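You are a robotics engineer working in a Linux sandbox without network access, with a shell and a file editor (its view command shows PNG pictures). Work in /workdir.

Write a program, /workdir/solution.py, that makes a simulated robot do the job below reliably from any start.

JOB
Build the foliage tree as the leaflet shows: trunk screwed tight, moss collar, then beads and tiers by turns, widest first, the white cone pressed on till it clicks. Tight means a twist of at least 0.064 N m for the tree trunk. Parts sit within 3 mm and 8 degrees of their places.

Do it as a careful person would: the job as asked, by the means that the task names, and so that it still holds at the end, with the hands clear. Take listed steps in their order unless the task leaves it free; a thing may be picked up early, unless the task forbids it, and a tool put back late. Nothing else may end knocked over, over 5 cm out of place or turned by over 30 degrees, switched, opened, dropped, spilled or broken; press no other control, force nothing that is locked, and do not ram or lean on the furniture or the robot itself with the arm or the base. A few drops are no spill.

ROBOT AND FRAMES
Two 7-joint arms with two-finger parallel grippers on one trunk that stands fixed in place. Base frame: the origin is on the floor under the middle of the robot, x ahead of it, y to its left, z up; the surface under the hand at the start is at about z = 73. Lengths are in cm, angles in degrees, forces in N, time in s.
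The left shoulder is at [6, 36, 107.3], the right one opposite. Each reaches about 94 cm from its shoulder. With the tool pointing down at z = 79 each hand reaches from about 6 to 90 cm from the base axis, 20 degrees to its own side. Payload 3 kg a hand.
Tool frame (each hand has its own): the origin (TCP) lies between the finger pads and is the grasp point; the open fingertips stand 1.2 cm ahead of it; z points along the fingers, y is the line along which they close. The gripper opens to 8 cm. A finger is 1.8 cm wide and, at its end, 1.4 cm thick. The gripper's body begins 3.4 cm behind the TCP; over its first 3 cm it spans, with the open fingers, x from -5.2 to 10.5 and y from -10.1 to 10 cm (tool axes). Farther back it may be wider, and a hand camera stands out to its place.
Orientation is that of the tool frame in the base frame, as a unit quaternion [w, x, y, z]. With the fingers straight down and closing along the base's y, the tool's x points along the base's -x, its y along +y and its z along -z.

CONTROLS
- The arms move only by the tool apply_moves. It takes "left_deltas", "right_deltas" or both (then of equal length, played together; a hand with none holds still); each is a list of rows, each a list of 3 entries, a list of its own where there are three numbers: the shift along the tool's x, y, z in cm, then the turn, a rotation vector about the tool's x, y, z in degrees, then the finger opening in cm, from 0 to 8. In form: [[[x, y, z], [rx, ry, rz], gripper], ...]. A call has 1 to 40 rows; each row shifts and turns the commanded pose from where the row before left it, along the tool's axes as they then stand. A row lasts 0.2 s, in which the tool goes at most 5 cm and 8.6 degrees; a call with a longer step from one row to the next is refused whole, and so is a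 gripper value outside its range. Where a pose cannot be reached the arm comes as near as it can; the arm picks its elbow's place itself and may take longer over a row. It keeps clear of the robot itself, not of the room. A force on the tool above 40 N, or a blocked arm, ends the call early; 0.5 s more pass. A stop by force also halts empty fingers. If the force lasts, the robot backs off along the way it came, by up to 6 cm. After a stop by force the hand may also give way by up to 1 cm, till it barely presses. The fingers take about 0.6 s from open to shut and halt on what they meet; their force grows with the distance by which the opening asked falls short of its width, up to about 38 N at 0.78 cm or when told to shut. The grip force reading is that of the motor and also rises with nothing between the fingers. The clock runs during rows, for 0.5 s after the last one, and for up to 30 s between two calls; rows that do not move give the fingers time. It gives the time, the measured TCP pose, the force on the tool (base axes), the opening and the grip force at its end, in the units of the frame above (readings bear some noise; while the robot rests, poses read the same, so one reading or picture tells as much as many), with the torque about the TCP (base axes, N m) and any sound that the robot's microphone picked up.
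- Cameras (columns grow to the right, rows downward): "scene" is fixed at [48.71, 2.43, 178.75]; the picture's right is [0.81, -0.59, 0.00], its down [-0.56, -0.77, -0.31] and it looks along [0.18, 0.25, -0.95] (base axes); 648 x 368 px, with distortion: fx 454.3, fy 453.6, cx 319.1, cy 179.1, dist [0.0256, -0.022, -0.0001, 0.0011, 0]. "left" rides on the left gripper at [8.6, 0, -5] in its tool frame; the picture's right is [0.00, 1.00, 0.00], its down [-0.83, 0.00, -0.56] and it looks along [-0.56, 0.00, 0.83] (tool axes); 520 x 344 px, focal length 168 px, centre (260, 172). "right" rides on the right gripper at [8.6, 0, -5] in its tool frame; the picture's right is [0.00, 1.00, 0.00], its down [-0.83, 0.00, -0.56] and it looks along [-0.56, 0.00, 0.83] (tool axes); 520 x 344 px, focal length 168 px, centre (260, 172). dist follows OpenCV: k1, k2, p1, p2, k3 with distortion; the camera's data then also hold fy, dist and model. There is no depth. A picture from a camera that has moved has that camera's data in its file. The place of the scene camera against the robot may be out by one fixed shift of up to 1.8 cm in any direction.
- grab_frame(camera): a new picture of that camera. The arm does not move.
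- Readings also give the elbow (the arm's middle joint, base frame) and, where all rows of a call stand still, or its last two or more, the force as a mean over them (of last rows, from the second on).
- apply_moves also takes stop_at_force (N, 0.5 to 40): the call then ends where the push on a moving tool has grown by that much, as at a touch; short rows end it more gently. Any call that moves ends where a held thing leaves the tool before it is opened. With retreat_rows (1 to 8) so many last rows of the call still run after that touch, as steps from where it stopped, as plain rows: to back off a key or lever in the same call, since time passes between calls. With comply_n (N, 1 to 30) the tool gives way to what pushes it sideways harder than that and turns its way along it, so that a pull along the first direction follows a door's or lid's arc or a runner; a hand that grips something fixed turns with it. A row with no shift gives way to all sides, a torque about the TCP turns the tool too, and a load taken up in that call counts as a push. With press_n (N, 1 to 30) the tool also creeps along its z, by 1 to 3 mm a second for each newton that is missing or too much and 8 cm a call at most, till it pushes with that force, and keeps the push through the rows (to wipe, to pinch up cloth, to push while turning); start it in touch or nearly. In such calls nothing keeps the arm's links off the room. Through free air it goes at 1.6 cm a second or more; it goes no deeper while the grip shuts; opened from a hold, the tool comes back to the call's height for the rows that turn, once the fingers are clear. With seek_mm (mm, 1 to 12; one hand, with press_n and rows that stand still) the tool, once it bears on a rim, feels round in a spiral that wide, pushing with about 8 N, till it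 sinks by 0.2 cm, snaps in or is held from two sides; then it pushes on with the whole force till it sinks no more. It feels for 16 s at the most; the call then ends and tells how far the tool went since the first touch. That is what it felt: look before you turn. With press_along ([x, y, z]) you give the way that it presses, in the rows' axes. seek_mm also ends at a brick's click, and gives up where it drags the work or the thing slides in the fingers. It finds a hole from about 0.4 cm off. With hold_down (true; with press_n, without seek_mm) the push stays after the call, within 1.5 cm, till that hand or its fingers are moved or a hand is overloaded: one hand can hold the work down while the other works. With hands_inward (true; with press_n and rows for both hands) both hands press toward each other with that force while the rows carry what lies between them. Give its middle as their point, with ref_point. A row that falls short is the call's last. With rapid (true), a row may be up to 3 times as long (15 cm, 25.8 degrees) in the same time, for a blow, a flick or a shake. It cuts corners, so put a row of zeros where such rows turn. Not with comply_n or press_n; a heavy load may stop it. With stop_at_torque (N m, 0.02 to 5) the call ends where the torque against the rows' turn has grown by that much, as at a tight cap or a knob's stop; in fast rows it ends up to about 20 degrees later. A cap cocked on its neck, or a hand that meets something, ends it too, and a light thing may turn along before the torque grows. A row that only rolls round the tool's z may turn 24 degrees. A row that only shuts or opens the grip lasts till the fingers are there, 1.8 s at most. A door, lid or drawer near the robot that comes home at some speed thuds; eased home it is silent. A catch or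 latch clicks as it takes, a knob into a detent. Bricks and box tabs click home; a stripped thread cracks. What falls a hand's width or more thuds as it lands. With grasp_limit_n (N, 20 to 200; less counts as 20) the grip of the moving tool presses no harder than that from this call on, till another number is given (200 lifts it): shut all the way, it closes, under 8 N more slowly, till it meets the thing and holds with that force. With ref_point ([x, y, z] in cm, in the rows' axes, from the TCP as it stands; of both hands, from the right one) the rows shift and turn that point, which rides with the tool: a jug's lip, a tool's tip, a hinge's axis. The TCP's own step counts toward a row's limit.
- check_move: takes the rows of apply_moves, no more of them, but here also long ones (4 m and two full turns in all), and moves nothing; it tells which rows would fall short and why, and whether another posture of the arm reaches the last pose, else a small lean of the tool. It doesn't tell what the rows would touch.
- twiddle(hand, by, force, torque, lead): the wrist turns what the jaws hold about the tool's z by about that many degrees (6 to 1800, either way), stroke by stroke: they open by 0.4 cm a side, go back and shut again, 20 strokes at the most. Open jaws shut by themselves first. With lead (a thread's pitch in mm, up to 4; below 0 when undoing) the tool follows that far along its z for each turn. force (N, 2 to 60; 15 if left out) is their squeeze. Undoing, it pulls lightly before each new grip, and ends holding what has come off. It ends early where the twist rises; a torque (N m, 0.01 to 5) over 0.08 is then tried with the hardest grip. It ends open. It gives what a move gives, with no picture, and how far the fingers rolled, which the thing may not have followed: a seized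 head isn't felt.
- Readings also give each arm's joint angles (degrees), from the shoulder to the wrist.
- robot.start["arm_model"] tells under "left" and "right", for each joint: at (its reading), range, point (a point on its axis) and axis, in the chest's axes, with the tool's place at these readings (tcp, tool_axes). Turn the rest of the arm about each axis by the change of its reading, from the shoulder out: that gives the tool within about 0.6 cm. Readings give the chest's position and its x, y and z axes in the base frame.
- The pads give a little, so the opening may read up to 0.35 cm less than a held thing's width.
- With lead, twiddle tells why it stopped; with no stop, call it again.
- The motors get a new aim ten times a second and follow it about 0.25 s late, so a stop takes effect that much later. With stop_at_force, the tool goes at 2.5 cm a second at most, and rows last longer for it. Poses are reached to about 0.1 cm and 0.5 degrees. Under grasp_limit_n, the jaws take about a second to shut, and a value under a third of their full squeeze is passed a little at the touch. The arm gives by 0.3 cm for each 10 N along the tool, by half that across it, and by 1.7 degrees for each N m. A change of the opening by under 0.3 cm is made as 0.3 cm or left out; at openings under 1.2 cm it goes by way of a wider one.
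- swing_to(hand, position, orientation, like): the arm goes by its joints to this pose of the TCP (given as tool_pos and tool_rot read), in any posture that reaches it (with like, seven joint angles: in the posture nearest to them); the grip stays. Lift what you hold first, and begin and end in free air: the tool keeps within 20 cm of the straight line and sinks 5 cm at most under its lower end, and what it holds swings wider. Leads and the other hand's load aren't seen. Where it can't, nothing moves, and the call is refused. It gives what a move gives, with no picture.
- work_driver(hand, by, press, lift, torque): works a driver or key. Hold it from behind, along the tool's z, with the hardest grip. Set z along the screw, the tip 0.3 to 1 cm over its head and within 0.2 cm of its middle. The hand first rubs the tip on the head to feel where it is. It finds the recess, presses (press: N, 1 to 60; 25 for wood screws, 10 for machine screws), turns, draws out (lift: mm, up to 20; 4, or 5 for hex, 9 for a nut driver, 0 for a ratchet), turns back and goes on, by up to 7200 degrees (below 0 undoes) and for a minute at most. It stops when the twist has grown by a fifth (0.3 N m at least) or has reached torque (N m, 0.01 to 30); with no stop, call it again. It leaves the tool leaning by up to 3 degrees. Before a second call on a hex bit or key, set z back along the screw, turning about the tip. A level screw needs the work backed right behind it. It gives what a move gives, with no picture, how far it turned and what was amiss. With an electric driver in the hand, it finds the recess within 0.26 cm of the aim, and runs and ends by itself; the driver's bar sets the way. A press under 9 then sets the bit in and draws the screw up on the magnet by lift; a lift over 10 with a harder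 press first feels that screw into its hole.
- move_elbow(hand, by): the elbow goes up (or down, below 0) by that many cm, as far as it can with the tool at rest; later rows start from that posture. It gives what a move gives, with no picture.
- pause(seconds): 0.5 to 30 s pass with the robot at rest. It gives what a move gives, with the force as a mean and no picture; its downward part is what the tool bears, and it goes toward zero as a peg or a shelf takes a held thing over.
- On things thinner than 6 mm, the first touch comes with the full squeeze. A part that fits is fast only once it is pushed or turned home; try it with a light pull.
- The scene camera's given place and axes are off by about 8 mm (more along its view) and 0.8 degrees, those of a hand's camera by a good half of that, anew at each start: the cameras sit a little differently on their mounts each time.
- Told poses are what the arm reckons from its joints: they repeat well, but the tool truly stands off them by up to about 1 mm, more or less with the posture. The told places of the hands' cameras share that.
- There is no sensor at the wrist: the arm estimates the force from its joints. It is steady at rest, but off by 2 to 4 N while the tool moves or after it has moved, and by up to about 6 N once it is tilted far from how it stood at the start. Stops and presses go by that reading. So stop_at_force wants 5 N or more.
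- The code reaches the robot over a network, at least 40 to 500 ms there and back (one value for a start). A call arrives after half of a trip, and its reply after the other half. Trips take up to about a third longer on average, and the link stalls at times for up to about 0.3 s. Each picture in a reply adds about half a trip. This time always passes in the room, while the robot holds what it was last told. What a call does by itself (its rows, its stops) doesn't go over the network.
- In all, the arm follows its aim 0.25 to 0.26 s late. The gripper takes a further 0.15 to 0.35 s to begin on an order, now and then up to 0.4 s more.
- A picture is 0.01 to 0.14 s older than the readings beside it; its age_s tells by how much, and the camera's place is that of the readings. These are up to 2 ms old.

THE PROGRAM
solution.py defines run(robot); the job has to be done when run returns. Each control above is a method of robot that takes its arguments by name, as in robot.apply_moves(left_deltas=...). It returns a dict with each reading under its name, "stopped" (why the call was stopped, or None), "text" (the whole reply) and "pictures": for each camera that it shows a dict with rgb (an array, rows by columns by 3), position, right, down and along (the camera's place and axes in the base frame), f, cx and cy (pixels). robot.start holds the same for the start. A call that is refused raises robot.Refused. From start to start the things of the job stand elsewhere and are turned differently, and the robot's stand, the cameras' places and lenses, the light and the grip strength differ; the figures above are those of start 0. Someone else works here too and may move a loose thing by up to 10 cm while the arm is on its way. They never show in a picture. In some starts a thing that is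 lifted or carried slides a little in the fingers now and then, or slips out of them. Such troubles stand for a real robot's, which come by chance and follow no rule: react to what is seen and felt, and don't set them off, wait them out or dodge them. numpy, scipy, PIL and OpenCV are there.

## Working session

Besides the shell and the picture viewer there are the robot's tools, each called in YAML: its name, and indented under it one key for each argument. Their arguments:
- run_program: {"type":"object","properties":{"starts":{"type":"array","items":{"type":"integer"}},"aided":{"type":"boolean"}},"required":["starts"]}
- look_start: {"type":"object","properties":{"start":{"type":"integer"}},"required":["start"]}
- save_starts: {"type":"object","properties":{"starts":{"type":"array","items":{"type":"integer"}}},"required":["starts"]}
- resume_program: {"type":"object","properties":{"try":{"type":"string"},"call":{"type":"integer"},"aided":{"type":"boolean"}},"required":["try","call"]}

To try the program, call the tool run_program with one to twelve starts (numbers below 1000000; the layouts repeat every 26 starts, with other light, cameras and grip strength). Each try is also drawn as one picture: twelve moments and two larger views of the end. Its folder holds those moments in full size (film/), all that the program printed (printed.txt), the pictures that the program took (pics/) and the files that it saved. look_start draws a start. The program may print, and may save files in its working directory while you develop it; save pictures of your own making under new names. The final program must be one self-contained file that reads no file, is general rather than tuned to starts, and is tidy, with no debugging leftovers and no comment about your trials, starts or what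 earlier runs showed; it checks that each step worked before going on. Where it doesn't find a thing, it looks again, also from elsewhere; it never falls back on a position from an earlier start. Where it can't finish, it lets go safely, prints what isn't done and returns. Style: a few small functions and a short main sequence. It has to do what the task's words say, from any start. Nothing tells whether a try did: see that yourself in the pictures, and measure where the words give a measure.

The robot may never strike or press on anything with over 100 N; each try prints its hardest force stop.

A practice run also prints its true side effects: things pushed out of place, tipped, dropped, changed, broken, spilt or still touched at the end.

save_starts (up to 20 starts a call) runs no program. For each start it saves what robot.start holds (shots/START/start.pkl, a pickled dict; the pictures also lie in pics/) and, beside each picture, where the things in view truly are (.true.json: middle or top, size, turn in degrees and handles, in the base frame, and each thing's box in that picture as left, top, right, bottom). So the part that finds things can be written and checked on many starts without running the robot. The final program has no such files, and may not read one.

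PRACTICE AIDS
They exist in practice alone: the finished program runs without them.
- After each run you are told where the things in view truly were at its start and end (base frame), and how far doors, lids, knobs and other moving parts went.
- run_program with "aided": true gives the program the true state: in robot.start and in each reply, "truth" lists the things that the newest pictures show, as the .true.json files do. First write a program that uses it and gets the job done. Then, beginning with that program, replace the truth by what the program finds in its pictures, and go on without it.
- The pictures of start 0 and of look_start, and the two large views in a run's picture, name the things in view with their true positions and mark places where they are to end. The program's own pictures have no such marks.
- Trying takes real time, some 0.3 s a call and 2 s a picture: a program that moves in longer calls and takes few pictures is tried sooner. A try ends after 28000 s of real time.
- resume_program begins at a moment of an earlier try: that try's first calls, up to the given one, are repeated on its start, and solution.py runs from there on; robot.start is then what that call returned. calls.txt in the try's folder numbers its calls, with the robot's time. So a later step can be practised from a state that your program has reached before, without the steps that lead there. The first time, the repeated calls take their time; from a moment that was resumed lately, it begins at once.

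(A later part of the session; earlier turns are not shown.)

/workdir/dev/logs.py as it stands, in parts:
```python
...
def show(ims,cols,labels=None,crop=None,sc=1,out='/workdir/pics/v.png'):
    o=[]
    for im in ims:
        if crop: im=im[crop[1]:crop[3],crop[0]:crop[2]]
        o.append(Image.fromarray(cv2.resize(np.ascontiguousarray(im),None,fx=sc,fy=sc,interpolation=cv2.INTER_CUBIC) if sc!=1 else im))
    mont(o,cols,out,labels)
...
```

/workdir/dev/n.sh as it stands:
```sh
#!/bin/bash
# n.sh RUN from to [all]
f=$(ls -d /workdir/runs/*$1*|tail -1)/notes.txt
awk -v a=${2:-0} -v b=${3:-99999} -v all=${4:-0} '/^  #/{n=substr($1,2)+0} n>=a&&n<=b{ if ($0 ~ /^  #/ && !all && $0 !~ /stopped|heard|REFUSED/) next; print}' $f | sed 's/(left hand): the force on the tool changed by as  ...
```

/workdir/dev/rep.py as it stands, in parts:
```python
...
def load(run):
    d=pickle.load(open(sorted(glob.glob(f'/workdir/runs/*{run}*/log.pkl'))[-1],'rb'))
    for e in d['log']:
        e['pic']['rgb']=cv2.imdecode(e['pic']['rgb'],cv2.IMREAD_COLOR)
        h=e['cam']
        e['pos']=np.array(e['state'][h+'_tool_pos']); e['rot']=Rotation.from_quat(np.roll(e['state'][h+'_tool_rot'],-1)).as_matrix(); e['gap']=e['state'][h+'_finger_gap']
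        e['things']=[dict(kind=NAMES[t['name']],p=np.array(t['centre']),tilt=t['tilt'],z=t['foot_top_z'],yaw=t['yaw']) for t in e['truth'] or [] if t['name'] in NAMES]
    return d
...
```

View /workdir/pics/v.png

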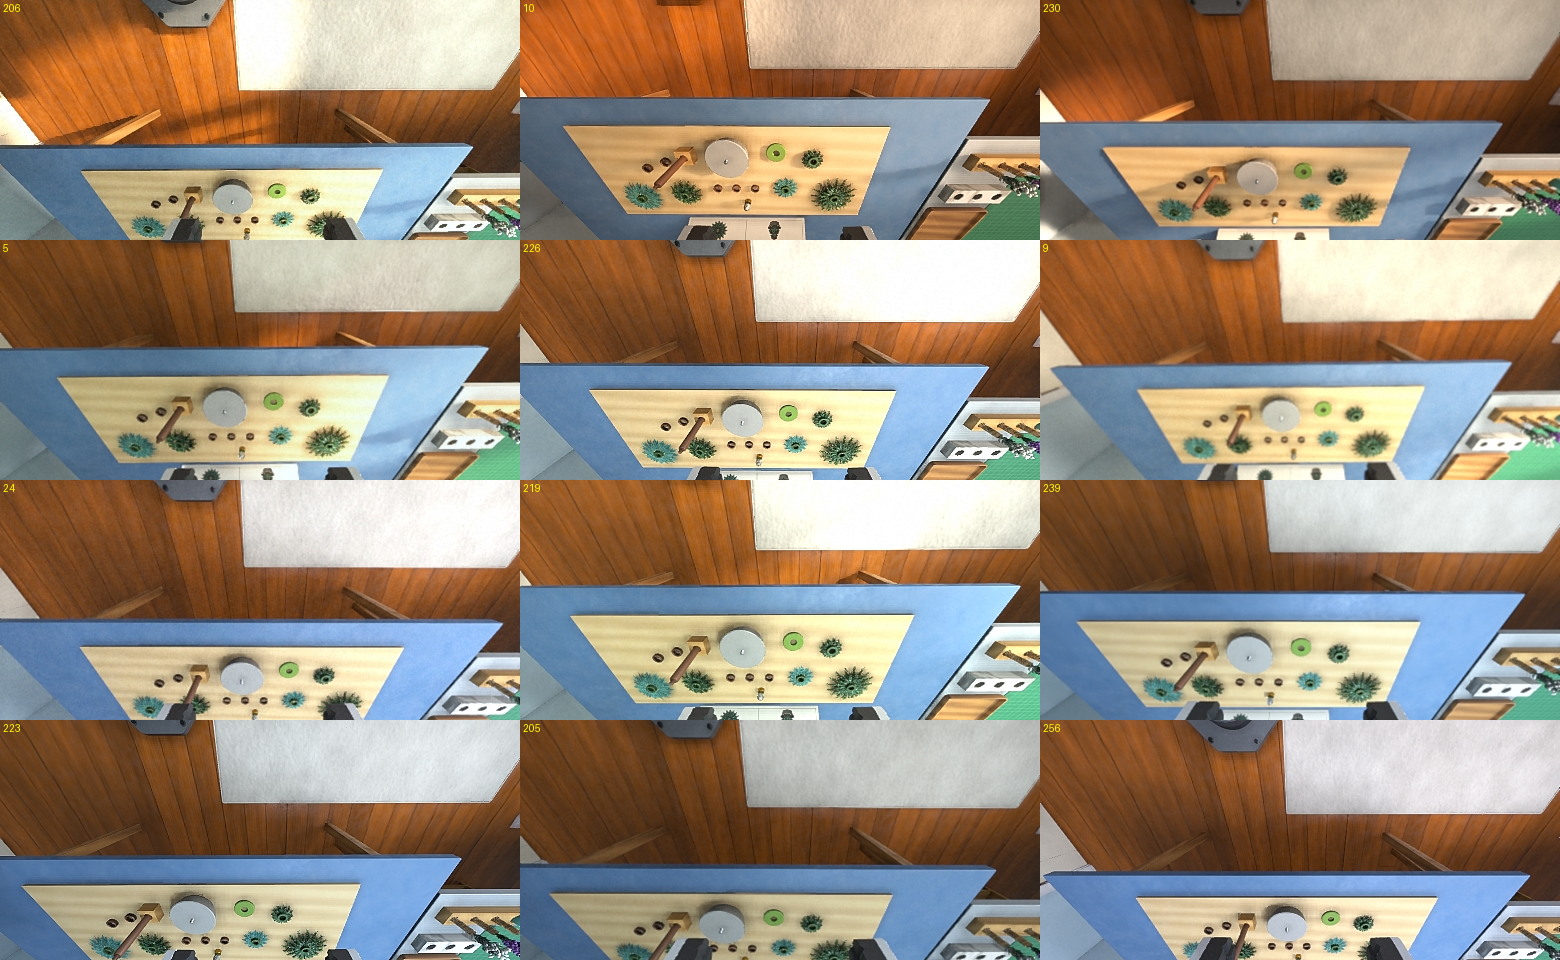

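```bash
cd /workdir && W=200 dev/n.sh 018_start2 296 380 | grep -v "^CHOOSE.*None" | cut -c1-420; cd dev; cat > t27.py <<'E'
from rep import *
ims=[];lab=[]
def add(run,n,k=0):
    L=load(run)['log']; i=next(i for i,e in enumerate(L) if e['n']>=n)+k; ims.append(L[i]['pic']['rgb']); lab.append(f"{run} {i} {L[i]['n']} {L[i]['tag']}")
add('018_start2',298);add('018_start2',308);add('018_start119',805,2);add('018_start119',843,2);add('018_start4',420);add('018_start4',410)
show(ims,2,lab)
E
python t27.py
```

```text
PRINT Setback: test drop
FIT survey/find_trunk trunk pic62 score 0.41 foot [65.    2.13 74.09] moved [-0.24 -0.24  0.  ] axis [0. 0. 1.] err [-13.6  -14.97] top 13.29 tilt 90
FIT survey/find_trunk trunk pic62 score 0.64 foot [74.09 11.26 75.21] moved [ 0.24 -0.53 -0.88] axis [ 0.61  0.79 -0.01] err [0.12 0.19] top -0.79 tilt 90
SURVEY done=0 pic62 base(67.7,27.6):0.79 trunk(65.2,2.4):0.35 trunk(66.5,3.4):0.19 trunk(71.7,14.1):0.15 trunk(73.5,15.4):0.14 trunk(72.7,11.6):0.16 trunk(74.5,12.9):0.35 trunk(78.7,17.6):0.55 trunk(7
FIT examine trunk pic64 score 0.56 foot [74.72 12.01 75.21] moved [0.63 0.75 0.  ] axis [ 0.61  0.79 -0.01] err [0.75 0.94] top -0.79 tilt 90
FIT examine trunk pic64 score 0.57 foot [74.66 12.02 74.82] moved [ 0.57  0.76 -0.39] axis [0.61 0.79 0.03] err [0.7  0.94] top -0.79 tilt 90
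FIT examine trunk pic64 score 0.62 foot [83.08 23.19 74.81] moved [-0.26 -0.14 -0.23] axis [-0.6  -0.8   0.01] err [-0.07 -0.  ] top -1.06 tilt 90
EXAMINED trunk [83.08 23.19 74.89] [-0.6 -0.8  0. ] err [-0.07 -0.  ] top -1.11 tilt 90
HANDS right
FIT pass_over/examine trunk pic66 score 0.51 foot [74.16 11.01 75.21] moved [ 0.07 -0.25  0.  ] axis [ 0.61  0.79 -0.01] err [ 0.19 -0.06] top -0.79 tilt 90
FIT pass_over/examine trunk pic66 score 0.58 foot [74.81 11.75 75.65] moved [0.72 0.48 0.44] axis [0.6 0.8 0. ] err [0.78 0.73] top -0.33 tilt 90
FIT pass_over/examine trunk pic66 score 0.62 foot [83.08 22.77 75.86] moved [-0.26 -0.55  0.82] axis [-0.6  -0.8  -0.04] err [-0.08 -0.4 ] top -0.14 tilt 90
EXAMINED trunk [83.08 22.77 75.86] [-0.6  -0.8  -0.04] err [-0.08 -0.4 ] top -0.14 tilt 90
HANDS left
PRINT Setback: the trunk is out of the hand's reach
FIT survey/find_trunk trunk pic69 score 0.47 foot [65.79  3.9  74.09] moved [-0.45  0.03  0.  ] axis [0. 0. 1.] err [-12.81 -13.2 ] top 13.29 tilt 90
SURVEY done=0 pic69 base(67.7,27.6):0.81 trunk(66.2,3.9):0.38 widest ti(82.5,57.4):0.47 wide tier(83.7,-2.9):0.69 middle ti(81.5,11.6):0.46 narrow ti(79.5,42.4):0.56 narrowest(69.5,49.9):0.68 moss col
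FIT examine bead pic71 score 0.32 foot [76.05 12.28 74.09] moved [ 0.81 -0.33  0.  ] axis [0. 0. 1.] err [5.85 3.28] top -0.01 tilt 0
FIT examine bead pic71 score 0.32 foot [75.25 12.41 74.  ] moved [ 0.01 -0.2  -0.09] axis [ 0.27 -0.28  0.92] err [5.21 3.25] top -0.20 tilt 0
FIT examine bead pic71 score 0.38 foot [76.57 11.48 74.44] moved [ 1.37 -0.54 -0.95] axis [-0.19  0.98 -0.02] err [6.26 3.07] top -0.86 tilt 0
FIT examine bead pic71 score 0.38 foot [76.42 10.88 73.73] moved [ 0.92 -1.2  -1.66] axis [-0.43  0.9   0.04] err [5.96 2.42] top -1.53 tilt 0
FIT examine bead pic71 score 0.35 foot [75.61 12.05 74.45] moved [-0.13 -0.24 -0.94] axis [-0.73  0.62 -0.29] err [4.97 3.42] top -0.85 tilt 0
FIT examine bead pic71 score 0.28 foot [75.75 12.31 74.37] moved [-0.09 -0.27 -1.01] axis [-0.97 -0.15 -0.2 ] err [4.97 3.22] top -0.93 tilt 0
FIT examine bead pic71 score 0.32 foot [76.66 13.52 74.81] moved [ 0.89  0.64 -0.58] axis [-0.76 -0.63  0.14] err [6.01 4.14] top -0.33 tilt 0
FIT examine bead pic71 score 0.41 foot [76.89 12.5  73.56] moved [ 1.32 -0.62 -1.83] axis [-0.6  -0.78 -0.19] err [6.34 3.03] top -1.74 tilt 0
PRINT Setback: the bead has gone from its place
FIT survey/find_trunk trunk pic74 score 0.33 foot [66.86  5.55 74.09] moved [0.12 0.18 0.  ] axis [0. 0. 1.] err [-11.74 -11.55] top 13.29 tilt 90
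FIT survey/find_trunk trunk pic74 score 0.65 foot [74.2  11.07 74.77] moved [ 0.34 -0.72 -1.32] axis [0.59 0.8  0.03] err [0.1  0.09] top -0.71 tilt 90
SURVEY done=0 pic74 base(67.7,27.6):0.82 trunk(66.7,5.4):0.34 trunk(66.7,3.6):0.21 trunk(71.0,4.4):0.17 trunk(60.7,2.1):0.13 trunk(71.7,11.1):0.19 trunk(74.7,13.4):0.39 trunk(78.7,17.6):0.71 trunk(78.
FIT examine trunk pic76 score 0.53 foot [74.83 11.94 74.77] moved [0.63 0.86 0.  ] axis [0.59 0.8  0.03] err [0.73 0.95] top -0.71 tilt 90
FIT examine trunk pic76 score 0.57 foot [74.75 11.98 75.07] moved [0.55 0.91 0.3 ] axis [ 0.6  0.8 -0. ] err [0.72 0.96] top -0.93 tilt 90
FIT examine trunk pic76 score 0.61 foot [83.11 23.16 74.9 ] moved [-0.09 -0.15 -0.39] axis [-0.6  -0.8   0.01] err [-0.05 -0.02] top -0.94 tilt 90
EXAMINED trunk [83.11 23.16 74.89] [-0.6 -0.8  0. ] err [-0.05 -0.02] top -1.11 tilt 90
HANDS right
FIT pass_over/examine trunk pic78 score 0.46 foot [74.16 10.58 74.77] moved [-0.04 -0.5  -0.  ] axis [0.59 0.8  0.03] err [ 0.06 -0.41] top -0.71 tilt 90
FIT pass_over/examine trunk pic78 score 0.58 foot [74.81 11.8  75.87] moved [0.61 0.72 1.1 ] axis [ 0.6   0.8  -0.02] err [0.77 0.77] top -0.13 tilt 90
FIT pass_over/examine trunk pic78 score 0.62 foot [83.1  22.83 76.05] moved [-0.1  -0.47  0.76] axis [-0.6  -0.8  -0.04] err [-0.06 -0.33] top 0.05 tilt 90
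EXAMINED trunk [83.1  22.83 76.05] [-0.6  -0.8  -0.04] err [-0.06 -0.33] top 0.05 tilt 90
HANDS left
PRINT Setback: the trunk is out of the hand's reach
```

View /workdir/pics/v.png

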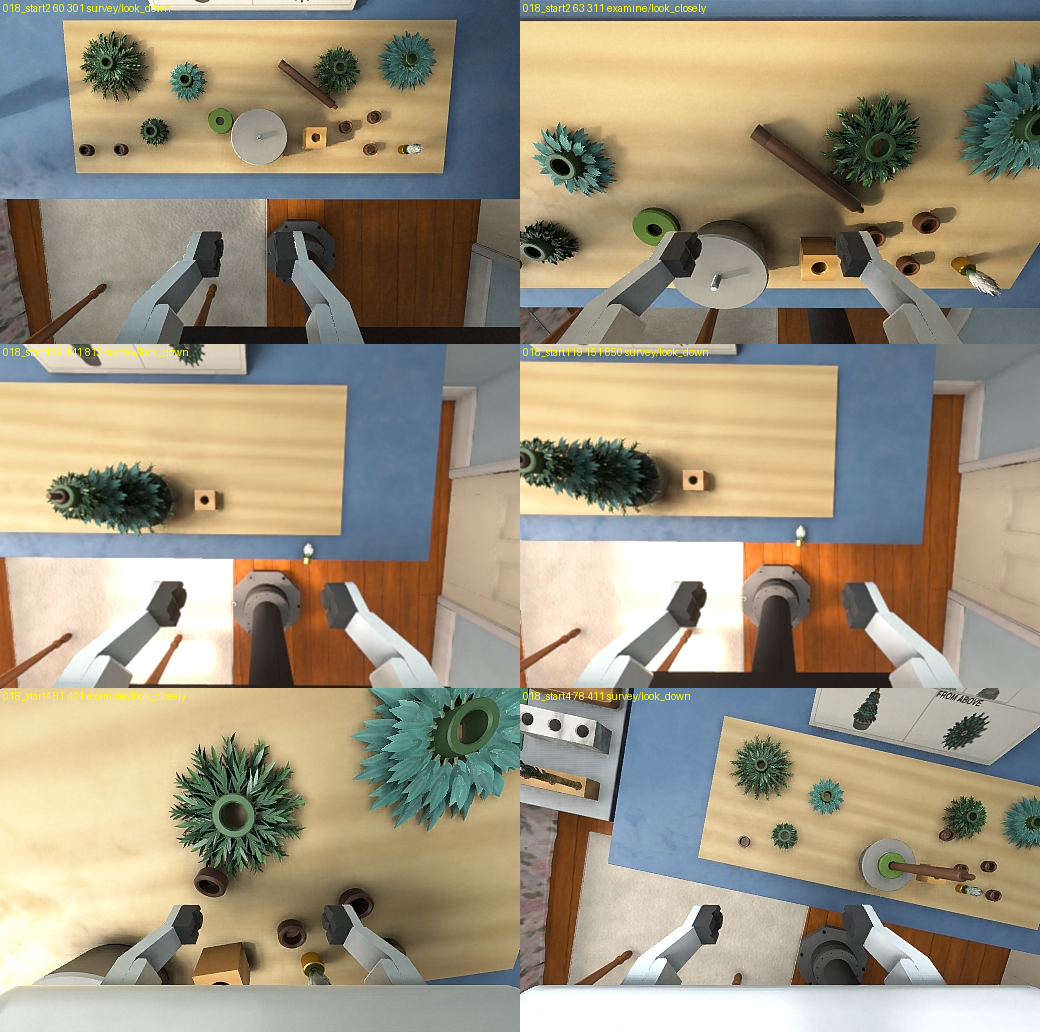

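```bash
cd /workdir && wc -l src/*.py && cat src/a_head.py src/b_vision.py
```

```text
  100 src/a_head.py
  150 src/b_vision.py
  167 src/c_motion.py
  475 src/d_job.py
   25 src/y_drops.py
   93 src/z_debug.py
 1010 total
"""Builds the foliage tree with the left arm, guided by that hand's camera. Lengths in cm, angles in degrees."""
from collections import namedtuple
from copy import copy
from itertools import product

import cv2
import numpy as np
from scipy.optimize import least_squares
from scipy.spatial.transform import Rotation
from scipy.stats import qmc

UP = np.array([0.0, 0.0, 1.0])
LEVEL = np.eye(3)[:2]


class Setback(Exception):
    """A step that went wrong; a fresh look at the board may mend it."""


class OutOfReach(Setback):
    """The arm has no posture for what is wanted."""


def require(condition, complaint):
    if not condition:
        raise Setback(complaint)


def unit(vector):
    return vector / np.linalg.norm(vector)


def bearing(vector):
    return np.degrees(np.arctan2(vector[1], vector[0]))


def compass(bearings):
    """Level unit vectors."""
    angles = np.radians(bearings)
    return np.stack([np.cos(angles), np.sin(angles), 0 * angles], -1)


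def apart(a, b):
    """Distance seen from above."""
    return np.linalg.norm(a[..., :2] - b[..., :2], axis=-1)


# ------------------------------------------------------------------------------------------------------------ the kit

# All parts are round. rest: how high the foot (of a tier, its hub's) stands over the board; width: between the
# fingers; tips: the fingertips' level over the foot; profile: (radius, level) along the part's surface.
Kind = namedtuple("Kind", "name colours radius height rest width tips profile")


def drum(radius, height, bevel):
    return (0, 0), (radius - bevel, 0), (radius, bevel), (radius, height - bevel), (radius - bevel, height), (0, height)


def tier(name, colour, radius, rest):
    return Kind(name + " tier", (colour,), radius, 1.4, rest, 3.0, 0.8, ((1.4, 1.35), (0.86, 1.35), (0.86, 0.4)))


BASE = Kind("base", ("grey", "lime", "brown"), 5.6, 4.0, 0, 11.2, 0, ((0, 0), (4.45, 0), (5.7, 3.5), (5.4, 4), (0, 4)))
TRUNK = Kind("trunk", ("brown",), 0.8, 15.2, 0, 1.6, 11.4,
             ((0, 0), (0.76, 0), (0.76, 13.85), (0.62, 14), (0.36, 14), (0.36, 15.1), (0.26, 15.2), (0, 15.2)))
TIP, FOOT = ((0.76, 11.5),) + TRUNK.profile[2:], ((0, 0), (0.66, 0), (0.76, 0.1), (0.76, 2))  # the trunk's ends
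COLLAR = Kind("moss collar", ("lime",), 2.7, 1.0, 0, 5.4, 0.2, drum(2.7, 1.0, 0.17))
BEAD = Kind("bead", ("brown",), 1.3, 1.2, 0, 2.6, 0.2, drum(1.3, 1.2, 0.17))
TIERS = (tier("widest", "green", 7.5, 0.9), tier("wide", "teal", 6.4, 0.3), tier("middle", "green", 5.3, 0.9),
         tier("narrow", "teal", 4.3, 0.3), tier("narrowest", "green", 3.3, 0.8))
CROWN = TIERS[0]._replace(colours=("green", "teal", "brown"))
CONE = Kind("white cone", ("gold",), 1.05, 4.2, 0, 2.1, 0.2, ((0, 0), (0.9, 0), (1, 0.1), (1, 3.3), (0.6, 4.1), (0, 4.2)))
ORDER = (TRUNK, COLLAR) + tuple(kind for each in TIERS for kind in (BEAD, each)) + (CONE,)
TABLE = 73.0
BOARD, HOLDER, STUD, SHOULDER = 1.1, 3.0, 1.4, 14.0  # heights; the last is where the trunk narrows to a pin


class Part(namedtuple("Part", "kind ends")):
    """A part with the middles of its foot and top."""

    foot = property(lambda self: self.ends[0])
    middle = property(lambda self: self.ends.mean(0))
    axis = property(lambda self: unit(self.ends[1] - self.ends[0]))
    stands = property(lambda self: self.axis[2] > 0.7)

    @classmethod
    def at(cls, kind, foot, axis=UP):
        return cls(kind, foot + np.outer([0, kind.height], axis))

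    @classmethod
    def about(cls, kind, middle, axis):
        return cls.at(kind, middle - kind.height / 2 * axis, axis)


def columns(parts):
    """Upright cylinders (x, y, radius, top) that cover the parts. A tier's leaves lie lower than its hub."""
    return [(x, y, part.kind.radius, z - 0.6 * (part.kind in TIERS) + part.kind.radius * (not part.stands))
            for part in parts for x, y, z in np.linspace(*part.ends[::-1], 1 if part.stands else 8)]


# ------------------------------------------------------------------------------------------------------------- vision

# Tones (see View) less that of the board's wood.
COLOURS = {"wood": (0, 0, 0.02), "shade": (0.06, 0.05, -0.3), "table": (1.05, 0.49, -0.16), "lime": (1, -0.4, -0.03),
           "green": (0.8, 0, -0.32), "teal": (1.5, 0.2, -0.12), "grey": (0.36, 0.22, -0.08),
           "brown": (-0.35, 0, -0.42), "gold": (-0.45, -0.5, -0.26)}
WOOD = np.array([-0.36, -0.28, 2.58])
PITCH = 0.25
SCATTER = np.r_[np.zeros((1, 5)), 2 * qmc.Halton(5, scramble=False).random(1500) - 1]


class View:
    """A picture of the hand camera, as tones (greenness, blueness, brightness), with the tool pose it was taken at."""

    def __init__(self, picture, pos, rot, mount):
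        red, green, blue = np.log(cv2.GaussianBlur(picture["rgb"].astype(np.float32), (0, 0), 0.6) + 12).T
        self.tone = np.ascontiguousarray(np.array([3 * (green - red), blue - green, green / 2]).T)
        self.focal, self.centre = picture["f"], np.array([picture["cx"], picture["cy"]]) - 0.5
        self.pos, self.rot = pos, rot
        self.remount(mount)
        self.open = np.ones(self.tone.shape[:2], np.float32)
        self.open[int(self.project(pos + rot @ [1.3, 0, 1.6])[1]):] = 0  # the fingers

    def remount(self, mount):
        """Set the camera's place and turn (a rotation vector) in the tool frame."""
        self.eye, self.axes = self.pos + self.rot @ mount[:3], self.rot @ Rotation.from_rotvec(mount[3:]).as_matrix()

    def project(self, points):
        seen = (points - self.eye) @ self.axes
        return (self.focal * seen[..., :2] / seen[..., 2:].clip(0.1) + self.centre).astype(np.float32)

    def read(self, image, points):
        return cv2.remap(image, self.project(points), None, cv2.INTER_LINEAR)

    def without(self, hidden, floor):
        """The same view, blind to the columns given."""
        view = copy(self)
        view.open = self.open.copy()
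        for x, y, radius, top in hidden:
            rims = np.concatenate([[x, y, z] + (radius + 0.5) * compass(np.arange(0, 360, 24)) for z in (floor, top)])
            cv2.fillConvexPoly(view.open, cv2.convexHull(self.project(rims).astype(np.int32)), 0)
        return view

    def name_colours(self, wood):
        self.colour = np.argmin([np.sum((self.tone - wood - tone) ** 2, 2) for tone in COLOURS.values()], 0)

    def shows(self, colours):
        return np.isin(self.colour, [list(COLOURS).index(name) for name in colours]) * self.open


def chart(middle, reach, level):
    """A level grid of points."""
    x, y = np.meshgrid(*(np.arange(m - r, m + r, PITCH) for m, r in zip(middle[:2], reach)))
    return np.dstack([x, y, np.full_like(x, level)])


def likeness(views, kind, grid, span=0.0, heading=0.0):
    """For each grid point: the share of the kind's colours on a disc (drawn out by span), less that around it."""
    radius = max(0.92 * kind.radius, 0.8)
    x, y = (chart((0, 0), [span + radius + 2] * 2, 0)[1:, 1:, :2] @ compass([heading, heading + 90])[:, :2].T).T
    out = np.hypot((np.abs(x) - span).clip(0), y).T - radius
    seen = sum(view.read(view.open, grid) for view in views)
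    share = sum(view.read(view.shows(kind.colours), grid) for view in views) / np.maximum(seen, min(2, len(views)))
    inside, around = out < 0, (out > 0.3) & (out < 1.6)
    return cv2.filter2D(share, -1, inside / inside.sum() - around / around.sum())


def rim_colour(views, part, wood):
    """The colour that shows beside the trunk where the part should be."""
    radius, level, sides = (0.95, 0.6, np.arange(0, 51, 10)) if part.kind is CONE else (1.05, 0.9, np.arange(30, 81, 10))
    rims = (part.foot + level * UP + radius * compass(bearing(view.eye - part.foot) + np.array([sides, -sides])) for view in views)
    tone = np.median([view.read(view.tone, rim) for view, rim in zip(views, rims)], (0, 1, 2)) - wood
    return min(("grey", "lime", "green", "brown", "gold"), key=lambda name: np.linalg.norm(tone - COLOURS[name]))


def strokes(part, eye):
    """The part's outline as seen from eye, in short strokes: offsets from its axis, levels (0 to 1) and weights."""
    height = (eye - part.foot) @ part.axis
    out = eye - part.foot - height * part.axis
    profile, along = np.array(part.kind.profile, float), np.linspace(0, 1, 7)
    rise = np.diff(profile, axis=0)
    # A band of the surface faces the eye where swing * cos(angle) + lift > 0.
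    swing, lift = rise[:, 1] * np.linalg.norm(out), -rise[:, 0] * (height - profile[:-1, 1]) - rise[:, 1] * profile[:-1, 0]
    lines, weights = [], []
    for i, (radius, level) in enumerate(profile[:-1]):
        for angle in (np.arange(8 if i else 0)[:, None] + along) * np.pi / 4:
            before, after = swing[i - 1:i + 1, None] * np.cos(angle[1:] - np.pi / 48) + lift[i - 1:i + 1, None] > 0
            lines.append(np.broadcast_arrays(radius, level, angle))
            weights.append(((before | after) if part.kind in TIERS else (before ^ after)) * radius * np.pi / 4)
        pieces = int(1 + np.hypot(*rise[i]) / 2) if swing[i] > abs(lift[i]) else 0
        for share in (np.arange(pieces)[:, None] + along) / max(pieces, 1):
            for side in (-1, 1):
                lines.append([*(profile[i] + share[:, None] * rise[i]).T, np.full(7, side * np.arccos(-lift[i] / swing[i]))])
                weights.append(np.full(6, np.hypot(*rise[i]) / pieces))
    shown = np.sum(weights, 1) > 0
    radius, level, angle = np.array(lines)[shown].transpose(1, 0, 2)[..., None]
    offsets = radius * (np.cos(angle) * unit(out) + np.sin(angle) * np.cross(part.axis, unit(out)))
    return offsets, level / part.kind.height, np.array(weights)[shown] / np.sum(weights)


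def contrast(view, part, tries, gap):
    """How strongly the tone changes across the outline, with the part's ends at each of the tries."""
    offsets, levels, weights = strokes(part, view.eye)
    run = np.diff(view.project(part.foot + levels * (part.ends[1] - part.foot) + offsets), axis=1).reshape(-1, 2)
    across = np.float32(gap * run[:, ::-1] * [1, -1] / (np.linalg.norm(run, axis=1, keepdims=True) + 1e-6))
    offsets, levels = ((a[:, 1:] + a[:, :-1]).reshape(-1, a.shape[2]) / 2 for a in (offsets, levels))
    pixels = view.project(tries[:, :1] + levels * (tries[:, 1:] - tries[:, :1]) + offsets)
    one, other = (cv2.remap(view.tone, pixels + side * across, None, cv2.INTER_LINEAR, borderMode=cv2.BORDER_REPLICATE)
                  for side in (1, -1))
    step = (one - other).reshape(len(tries), *weights.shape, 3)
    step *= weights[..., None] / np.sqrt(np.linalg.norm(step, axis=3, keepdims=True) + 1e-3)
    return np.linalg.norm(step.sum(2), axis=2).sum(1)


def fit(views, part, shifts=(), tilt=0.0, pivot=0.5, profile=None):
    """Shift and tilt (by up to that slope) the part till its outline lies on the views' edges. Returns it with a score."""
    kind, across = part.kind, np.linalg.svd([part.axis])[2][1:]
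    ways = np.array([np.outer([1, 1], way) for way in shifts]
                    + [np.outer([-pivot, 1 - pivot], tilt * kind.height * way) for way in across if tilt])
    part = Part(kind._replace(profile=profile or kind.profile), part.ends)
    for spread, gap, count in ((1, 2.2, 300 * len(ways)), (0.3, 1.5, 400), (0.1, 1.5, 200), (0.03, 1.5, 200)):
        tries = part.ends + spread * np.tensordot(SCATTER[:count, :len(ways)], ways, 1)
        score = np.mean([contrast(view, part, tries, gap) for view in views], 0)
        part = Part(part.kind, tries[score.argmax()])
    return Part.about(kind, part.middle, part.axis), score.max()


def solve_mount(views, target, mount):
    """The camera's true mount, from views of one part whose level is known, and how far the views disagree."""
    told = mount
    for reach in (1.2, 0.3, 0.15):
        seen = []
        for view in views:
            found, score = fit([view], target, [*(reach * LEVEL), reach / 2 * unit(view.eye - target.foot)])
            require(score > 0.4, f"the {target.kind.name} has gone from its place")
            seen.append((found.middle - view.eye) @ view.axes)

        def misfit(guess):
            for view in views:
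                view.remount(guess[:6])
            due = np.array([(np.r_[guess[6:], target.middle[2]] - view.eye) @ view.axes for view in views])
            range_due, range_seen = (np.linalg.norm(points, axis=1, keepdims=True) for points in (due, seen))
            return np.r_[np.ravel(due / range_due - seen / range_seen) / 0.002, np.log(range_due / range_seen)[:, 0] / 0.01,
                         (guess[:6] - told) / np.repeat([0.5, 0.008], 3)]

        best = least_squares(misfit, np.r_[mount, target.foot[:2]], loss="soft_l1").x
        mount, target, worst = best[:6], Part.at(target.kind, np.r_[best[6:], target.foot[2]]), np.abs(misfit(best)).max()
    return mount, worst
```

```bash
cd /workdir && cat src/c_motion.py
```

```text
# ------------------------------------------------------------------------------------------------------------- motion

# Balls that cover the arm. Forearm: along it from the wrist, sideways, radius. Hand: tool x, y, z, radius.
FOREARM = np.array([(0, 0, 5.6), (0, 4, 5.6), (0, 7.5, 5.6), (-5, 9.5, 3.5), (-9, 9, 3.5), (-13, 8.5, 3.5),
                    (-18, 5, 5), (-22, 0, 6), (-28, 0, 6), (-34, 0, 6)], float)
HAND = np.array([(0, 0, -24.5, 4.8), (0, 0, -20.7, 5), (0, 0, -16, 4.8), (0, 0, -13.5, 4.8), (0, 6.5, -13.5, 2.5),
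                 (9.6, 0, -6.6, 2.2), (6, 0, -8.2, 1.5)]
                + [(0, y, z, r) for y in (-8, -5, -2, 2, 5, 8) for z, r in ((-5.7, 2.6), (-8, 3.2))])
YAWS = np.arange(-180, 180, 12.0)

# One of several tool poses offered: which, the room it leaves, the pose, and the joint angles high above it.
Stance = namedtuple("Stance", "index room pos rot posture")


def attitude(yaw, lean):
    """Tool axes for fingers down, the camera on the side yaw + 180, the hand leaning away from the camera's side."""
    angles = np.stack(np.broadcast_arrays(yaw, lean), -1)
    return Rotation.from_euler("ZY", angles, degrees=True).as_matrix() @ np.diag([-1.0, 1.0, -1.0])


def tip_drop(rot):
    """How far the lowest edge of the fingertips lies under the TCP."""
    return 1.2 * np.abs(rot[..., 2, 2]) + 0.9 * np.abs(rot[..., 2, 0])


class Arm:
    """One arm: its readings, its kinematics and its moves in the base frame."""

    pos = property(lambda self: np.array(self.state[self.side + "_tool_pos"]))
    rot = property(lambda self: Rotation.from_quat(np.roll(self.state[self.side + "_tool_rot"], -1)).as_matrix())
    gap = property(lambda self: self.state[self.side + "_finger_gap"])
    joints = property(lambda self: np.array(self.state[self.side + "_joint angles"]))

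    def __init__(self, robot, side):
        self.robot, self.side, self.state, self.opening, self.snapped = robot, side, robot.start, 8.0, False
        model, camera = robot.start["arm_model"][side], robot.start["pictures"][side]
        chest, axes = np.array(robot.start["chest position"]), np.array(robot.start["chest axes"])
        self.pivots, self.tcp0 = np.array(model["point"]) @ axes + chest, np.array(model["tcp"]) @ axes + chest
        self.axes0, self.rot0 = np.array(model["axis"]) @ axes, (np.array(model["tool_axes"]) @ axes).T
        self.joints0, self.limits = np.array(model["at"]), np.array(model["range"])
        self.shoulder = self.pivots[1]
        turn = Rotation.from_matrix(self.rot.T @ np.transpose([camera[axis] for axis in ("right", "down", "along")]))
        self.mount = np.r_[(camera["position"] - self.pos) @ self.rot, turn.as_rotvec()]

    def forward(self, joints):
        """Joint pivots and axes, TCP and tool axes for many postures."""
        rot, shift, pivots, axes = np.tile(np.eye(3), (len(joints), 1, 1)), 0.0, [], []
        for pivot, axis, angle in zip(self.pivots, self.axes0, np.radians(joints - self.joints0).T):
            pivots.append(rot @ pivot + shift)
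            axes.append(rot @ axis)
            rot = rot @ Rotation.from_rotvec(angle[:, None] * axis).as_matrix()
            shift = pivots[-1] - rot @ pivot
        return np.stack(pivots, 1), np.stack(axes, 1), rot @ self.tcp0 + shift, rot @ self.rot0

    def inverse(self, pos, rot, joints):
        """Postures near 'joints' for many poses, and how far each stays from the joint limits."""
        joints, mid = joints.copy(), self.limits[6].mean()
        for _ in range(16):
            pivots, axes, at, turned = self.forward(joints)
            miss = np.c_[(pos - at) / 20, Rotation.from_matrix(rot @ turned.swapaxes(1, 2)).as_rotvec()]
            jac = np.concatenate([np.cross(axes, at[:, None] - pivots) / 20, axes], 2)
            step = (jac @ np.linalg.solve(jac.swapaxes(1, 2) @ jac + 0.002 * np.eye(6), miss[..., None]))[..., 0]
            joints += np.degrees(step / np.maximum(1, 2 * np.abs(step).max(1, keepdims=True)))
            joints[:, 3] = joints[:, 3].clip(30, 170)
            joints[:, 6] = (joints[:, 6] - mid + 180) % 360 - 180 + mid
        spare = np.minimum(joints - self.limits[:, 0], self.limits[:, 1] - joints).min(1)
        spare = np.minimum(spare, 1.5 * (joints[:, 3] - 33))
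        return joints, np.where(np.linalg.norm(miss, axis=1) < 0.005, spare, -99)

    def clearance(self, joints, opening, things, floor, wall):
        """The least gap between the arm and the things (as columns), the floor and the wall (a plane)."""
        pivots, axes, pos, rot = self.forward(joints)
        along = axes[:, 4] * np.sign(np.sum(axes[:, 4] * (pivots[:, 4] - pivots[:, 3]), 1))[:, None]
        fingers = [(0, s * (opening / 2 + y), z, r) for s in (-1, 1) for y, z, r in ((0.7, 0, 1), (1.6, -2.2, 1.2))]
        hand, things = np.r_[HAND, fingers], np.array(things)
        balls = np.concatenate([pivots[:, None, 4] + FOREARM[:, :2] @ np.stack([along, -axes[:, 5]], 1),
                                pos[:, None] + hand[:, :3] @ rot.swapaxes(1, 2)], 1)
        out, over = apart(balls[:, :, None], things) - things[:, 2], balls[:, :, None, 2] - things[:, 3]
        gap = (np.hypot(out.clip(0), over.clip(0)) + np.maximum(out, over).clip(None, 0)).min(2)
        gap[:, :-4] = np.minimum(gap[:, :-4], balls[:, :-4, 2] - floor + 1)
        gap = np.minimum(gap, balls @ wall[:3] + wall[3]) - np.r_[FOREARM[:, 2], hand[:, 3]]
        return np.minimum(gap[:, :-4].min(1), 1 + 3 * gap[:, -4:].min(1))  # the fingers need less room

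    def plan(self, places, rots, cost, high, opening, *room):
        """The tool poses that the arm can come down to from the level 'high', as stances, best first."""
        index, elbow = np.repeat(np.arange(len(rots)), 3), np.tile([-35, 0, 35], len(rots))
        pos, rot, sense = places[index], rots[index], self.axes0[0, 2]
        heading, seed = bearing((pos - self.shoulder).T), np.tile([0.0, 45, 0, 90, 0, 40, 0], (len(index), 1))
        seed[:, 0], seed[:, 2] = sense * heading - 0.7 * elbow, elbow
        seed[:, 6] = sense * (heading + 90 - bearing(rot[:, :, 1].T))
        low, spare_low = self.inverse(pos, rot, seed)
        above, spare = self.inverse(np.c_[pos[:, :2], np.full(len(pos), high)], rot, low)
        spare, gap = np.minimum(spare, spare_low), self.clearance(low, opening, *room)
        score = (np.minimum(gap, 3) + 0.1 * np.minimum(gap, 5) + 0.04 * np.minimum(spare, 25) - cost[index]
                 - 0.008 * np.abs(low[:, 2]) - 0.001 * np.abs(above - self.joints).max(1))
        return [Stance(index[i], gap[i], pos[i], rot[i], above[i]) for i in np.argsort(-score) if spare[i] > 8 and gap[i] > 0.4]

    def call(self, control, **arguments):
        """Use one of the robot's controls. Returns why it stopped, or None."""
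        self.state = getattr(self.robot, control)(**arguments)
        self.snapped |= "snap" in self.state["text"]
        return self.state["stopped"]

    def rows(self, rows, **options):
        return self.call("apply_moves", **{self.side + "_deltas": rows}, **options)

    def move(self, pos, rot=None, step=3.5, **options):
        """Go straight to a pose, 'step' cm a row. Returns why it stopped short, or None."""
        start, shift = self.rot, pos - self.pos
        turn = Rotation.from_matrix(start.T @ (start if rot is None else rot)).as_rotvec()
        n = int(max(1, np.ceil(np.linalg.norm(shift) / step), np.ceil(np.degrees(np.linalg.norm(turn)) / 7)))
        rows = [[((start @ Rotation.from_rotvec(turn * i / n).as_matrix()).T @ shift / n).tolist(),
                 np.degrees(turn / n).tolist(), float(self.opening)] for i in range(n)]
        return next(filter(None, (self.rows(rows[i:i + 40], **options) for i in range(0, n, 40))), None)

    def go(self, pos, rot=None):
        """A move among the things, which ends at any touch."""
        require(not self.move(pos, rot, stop_at_force=12), self.state["stopped"])

    def rise(self, level):
        require(self.pos[2] > level - 1 or not self.move(np.r_[self.pos[:2], level]), self.state["stopped"])

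    def feel(self, drop, step=0.25, force=6):
        """Go down slowly till the hand or its load touches."""
        return self.move(self.pos - drop * UP, step=step, stop_at_force=force)

    def rest(self):
        self.call("pause", seconds=0.5)

    def settle(self, pos, rot, point=np.zeros(3)):
        """Bring a point of the tool to pos as exactly as the arm can."""
        for turn in (rot, None):
            self.go(pos - (self.rot if turn is None else turn) @ point, turn)
            self.rest()
            if apart(self.pos + self.rot @ point, pos) < 0.07:
                break

    def swing(self, stance, high):
        """Rise to the level 'high' and go over to above the stance."""
        goal = dict(hand=self.side, position=[*stance.pos[:2].tolist(), float(high)], like=stance.posture.tolist(),
                    orientation=np.roll(Rotation.from_matrix(stance.rot).as_quat(), 1).tolist())
        self.rise(high)
        try:
            stopped = self.call("swing_to", **goal)
        except self.robot.Refused:
            self.park(high)
            stopped = self.call("swing_to", **goal)
        require(not stopped, stopped)

    def park(self, high):
        """Rise to the level 'high' and draw back toward the shoulder."""
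        self.move(np.r_[self.pos[:2], max(high, self.pos[2])])
        self.move(self.shoulder + [38, np.copysign(6, self.shoulder[1]), 1])

    def grip(self, opening):
        self.opening = min(opening, 8)
        self.rows([[[0, 0, 0], [0, 0, 0], float(self.opening)]])

    def look(self):
        self.rest()
        return View(self.robot.grab_frame(camera=self.side)["pictures"][self.side], self.pos, self.rot, self.mount)

    def look_from(self, pos, rot):
        self.go(pos, rot)
        return self.look()
```

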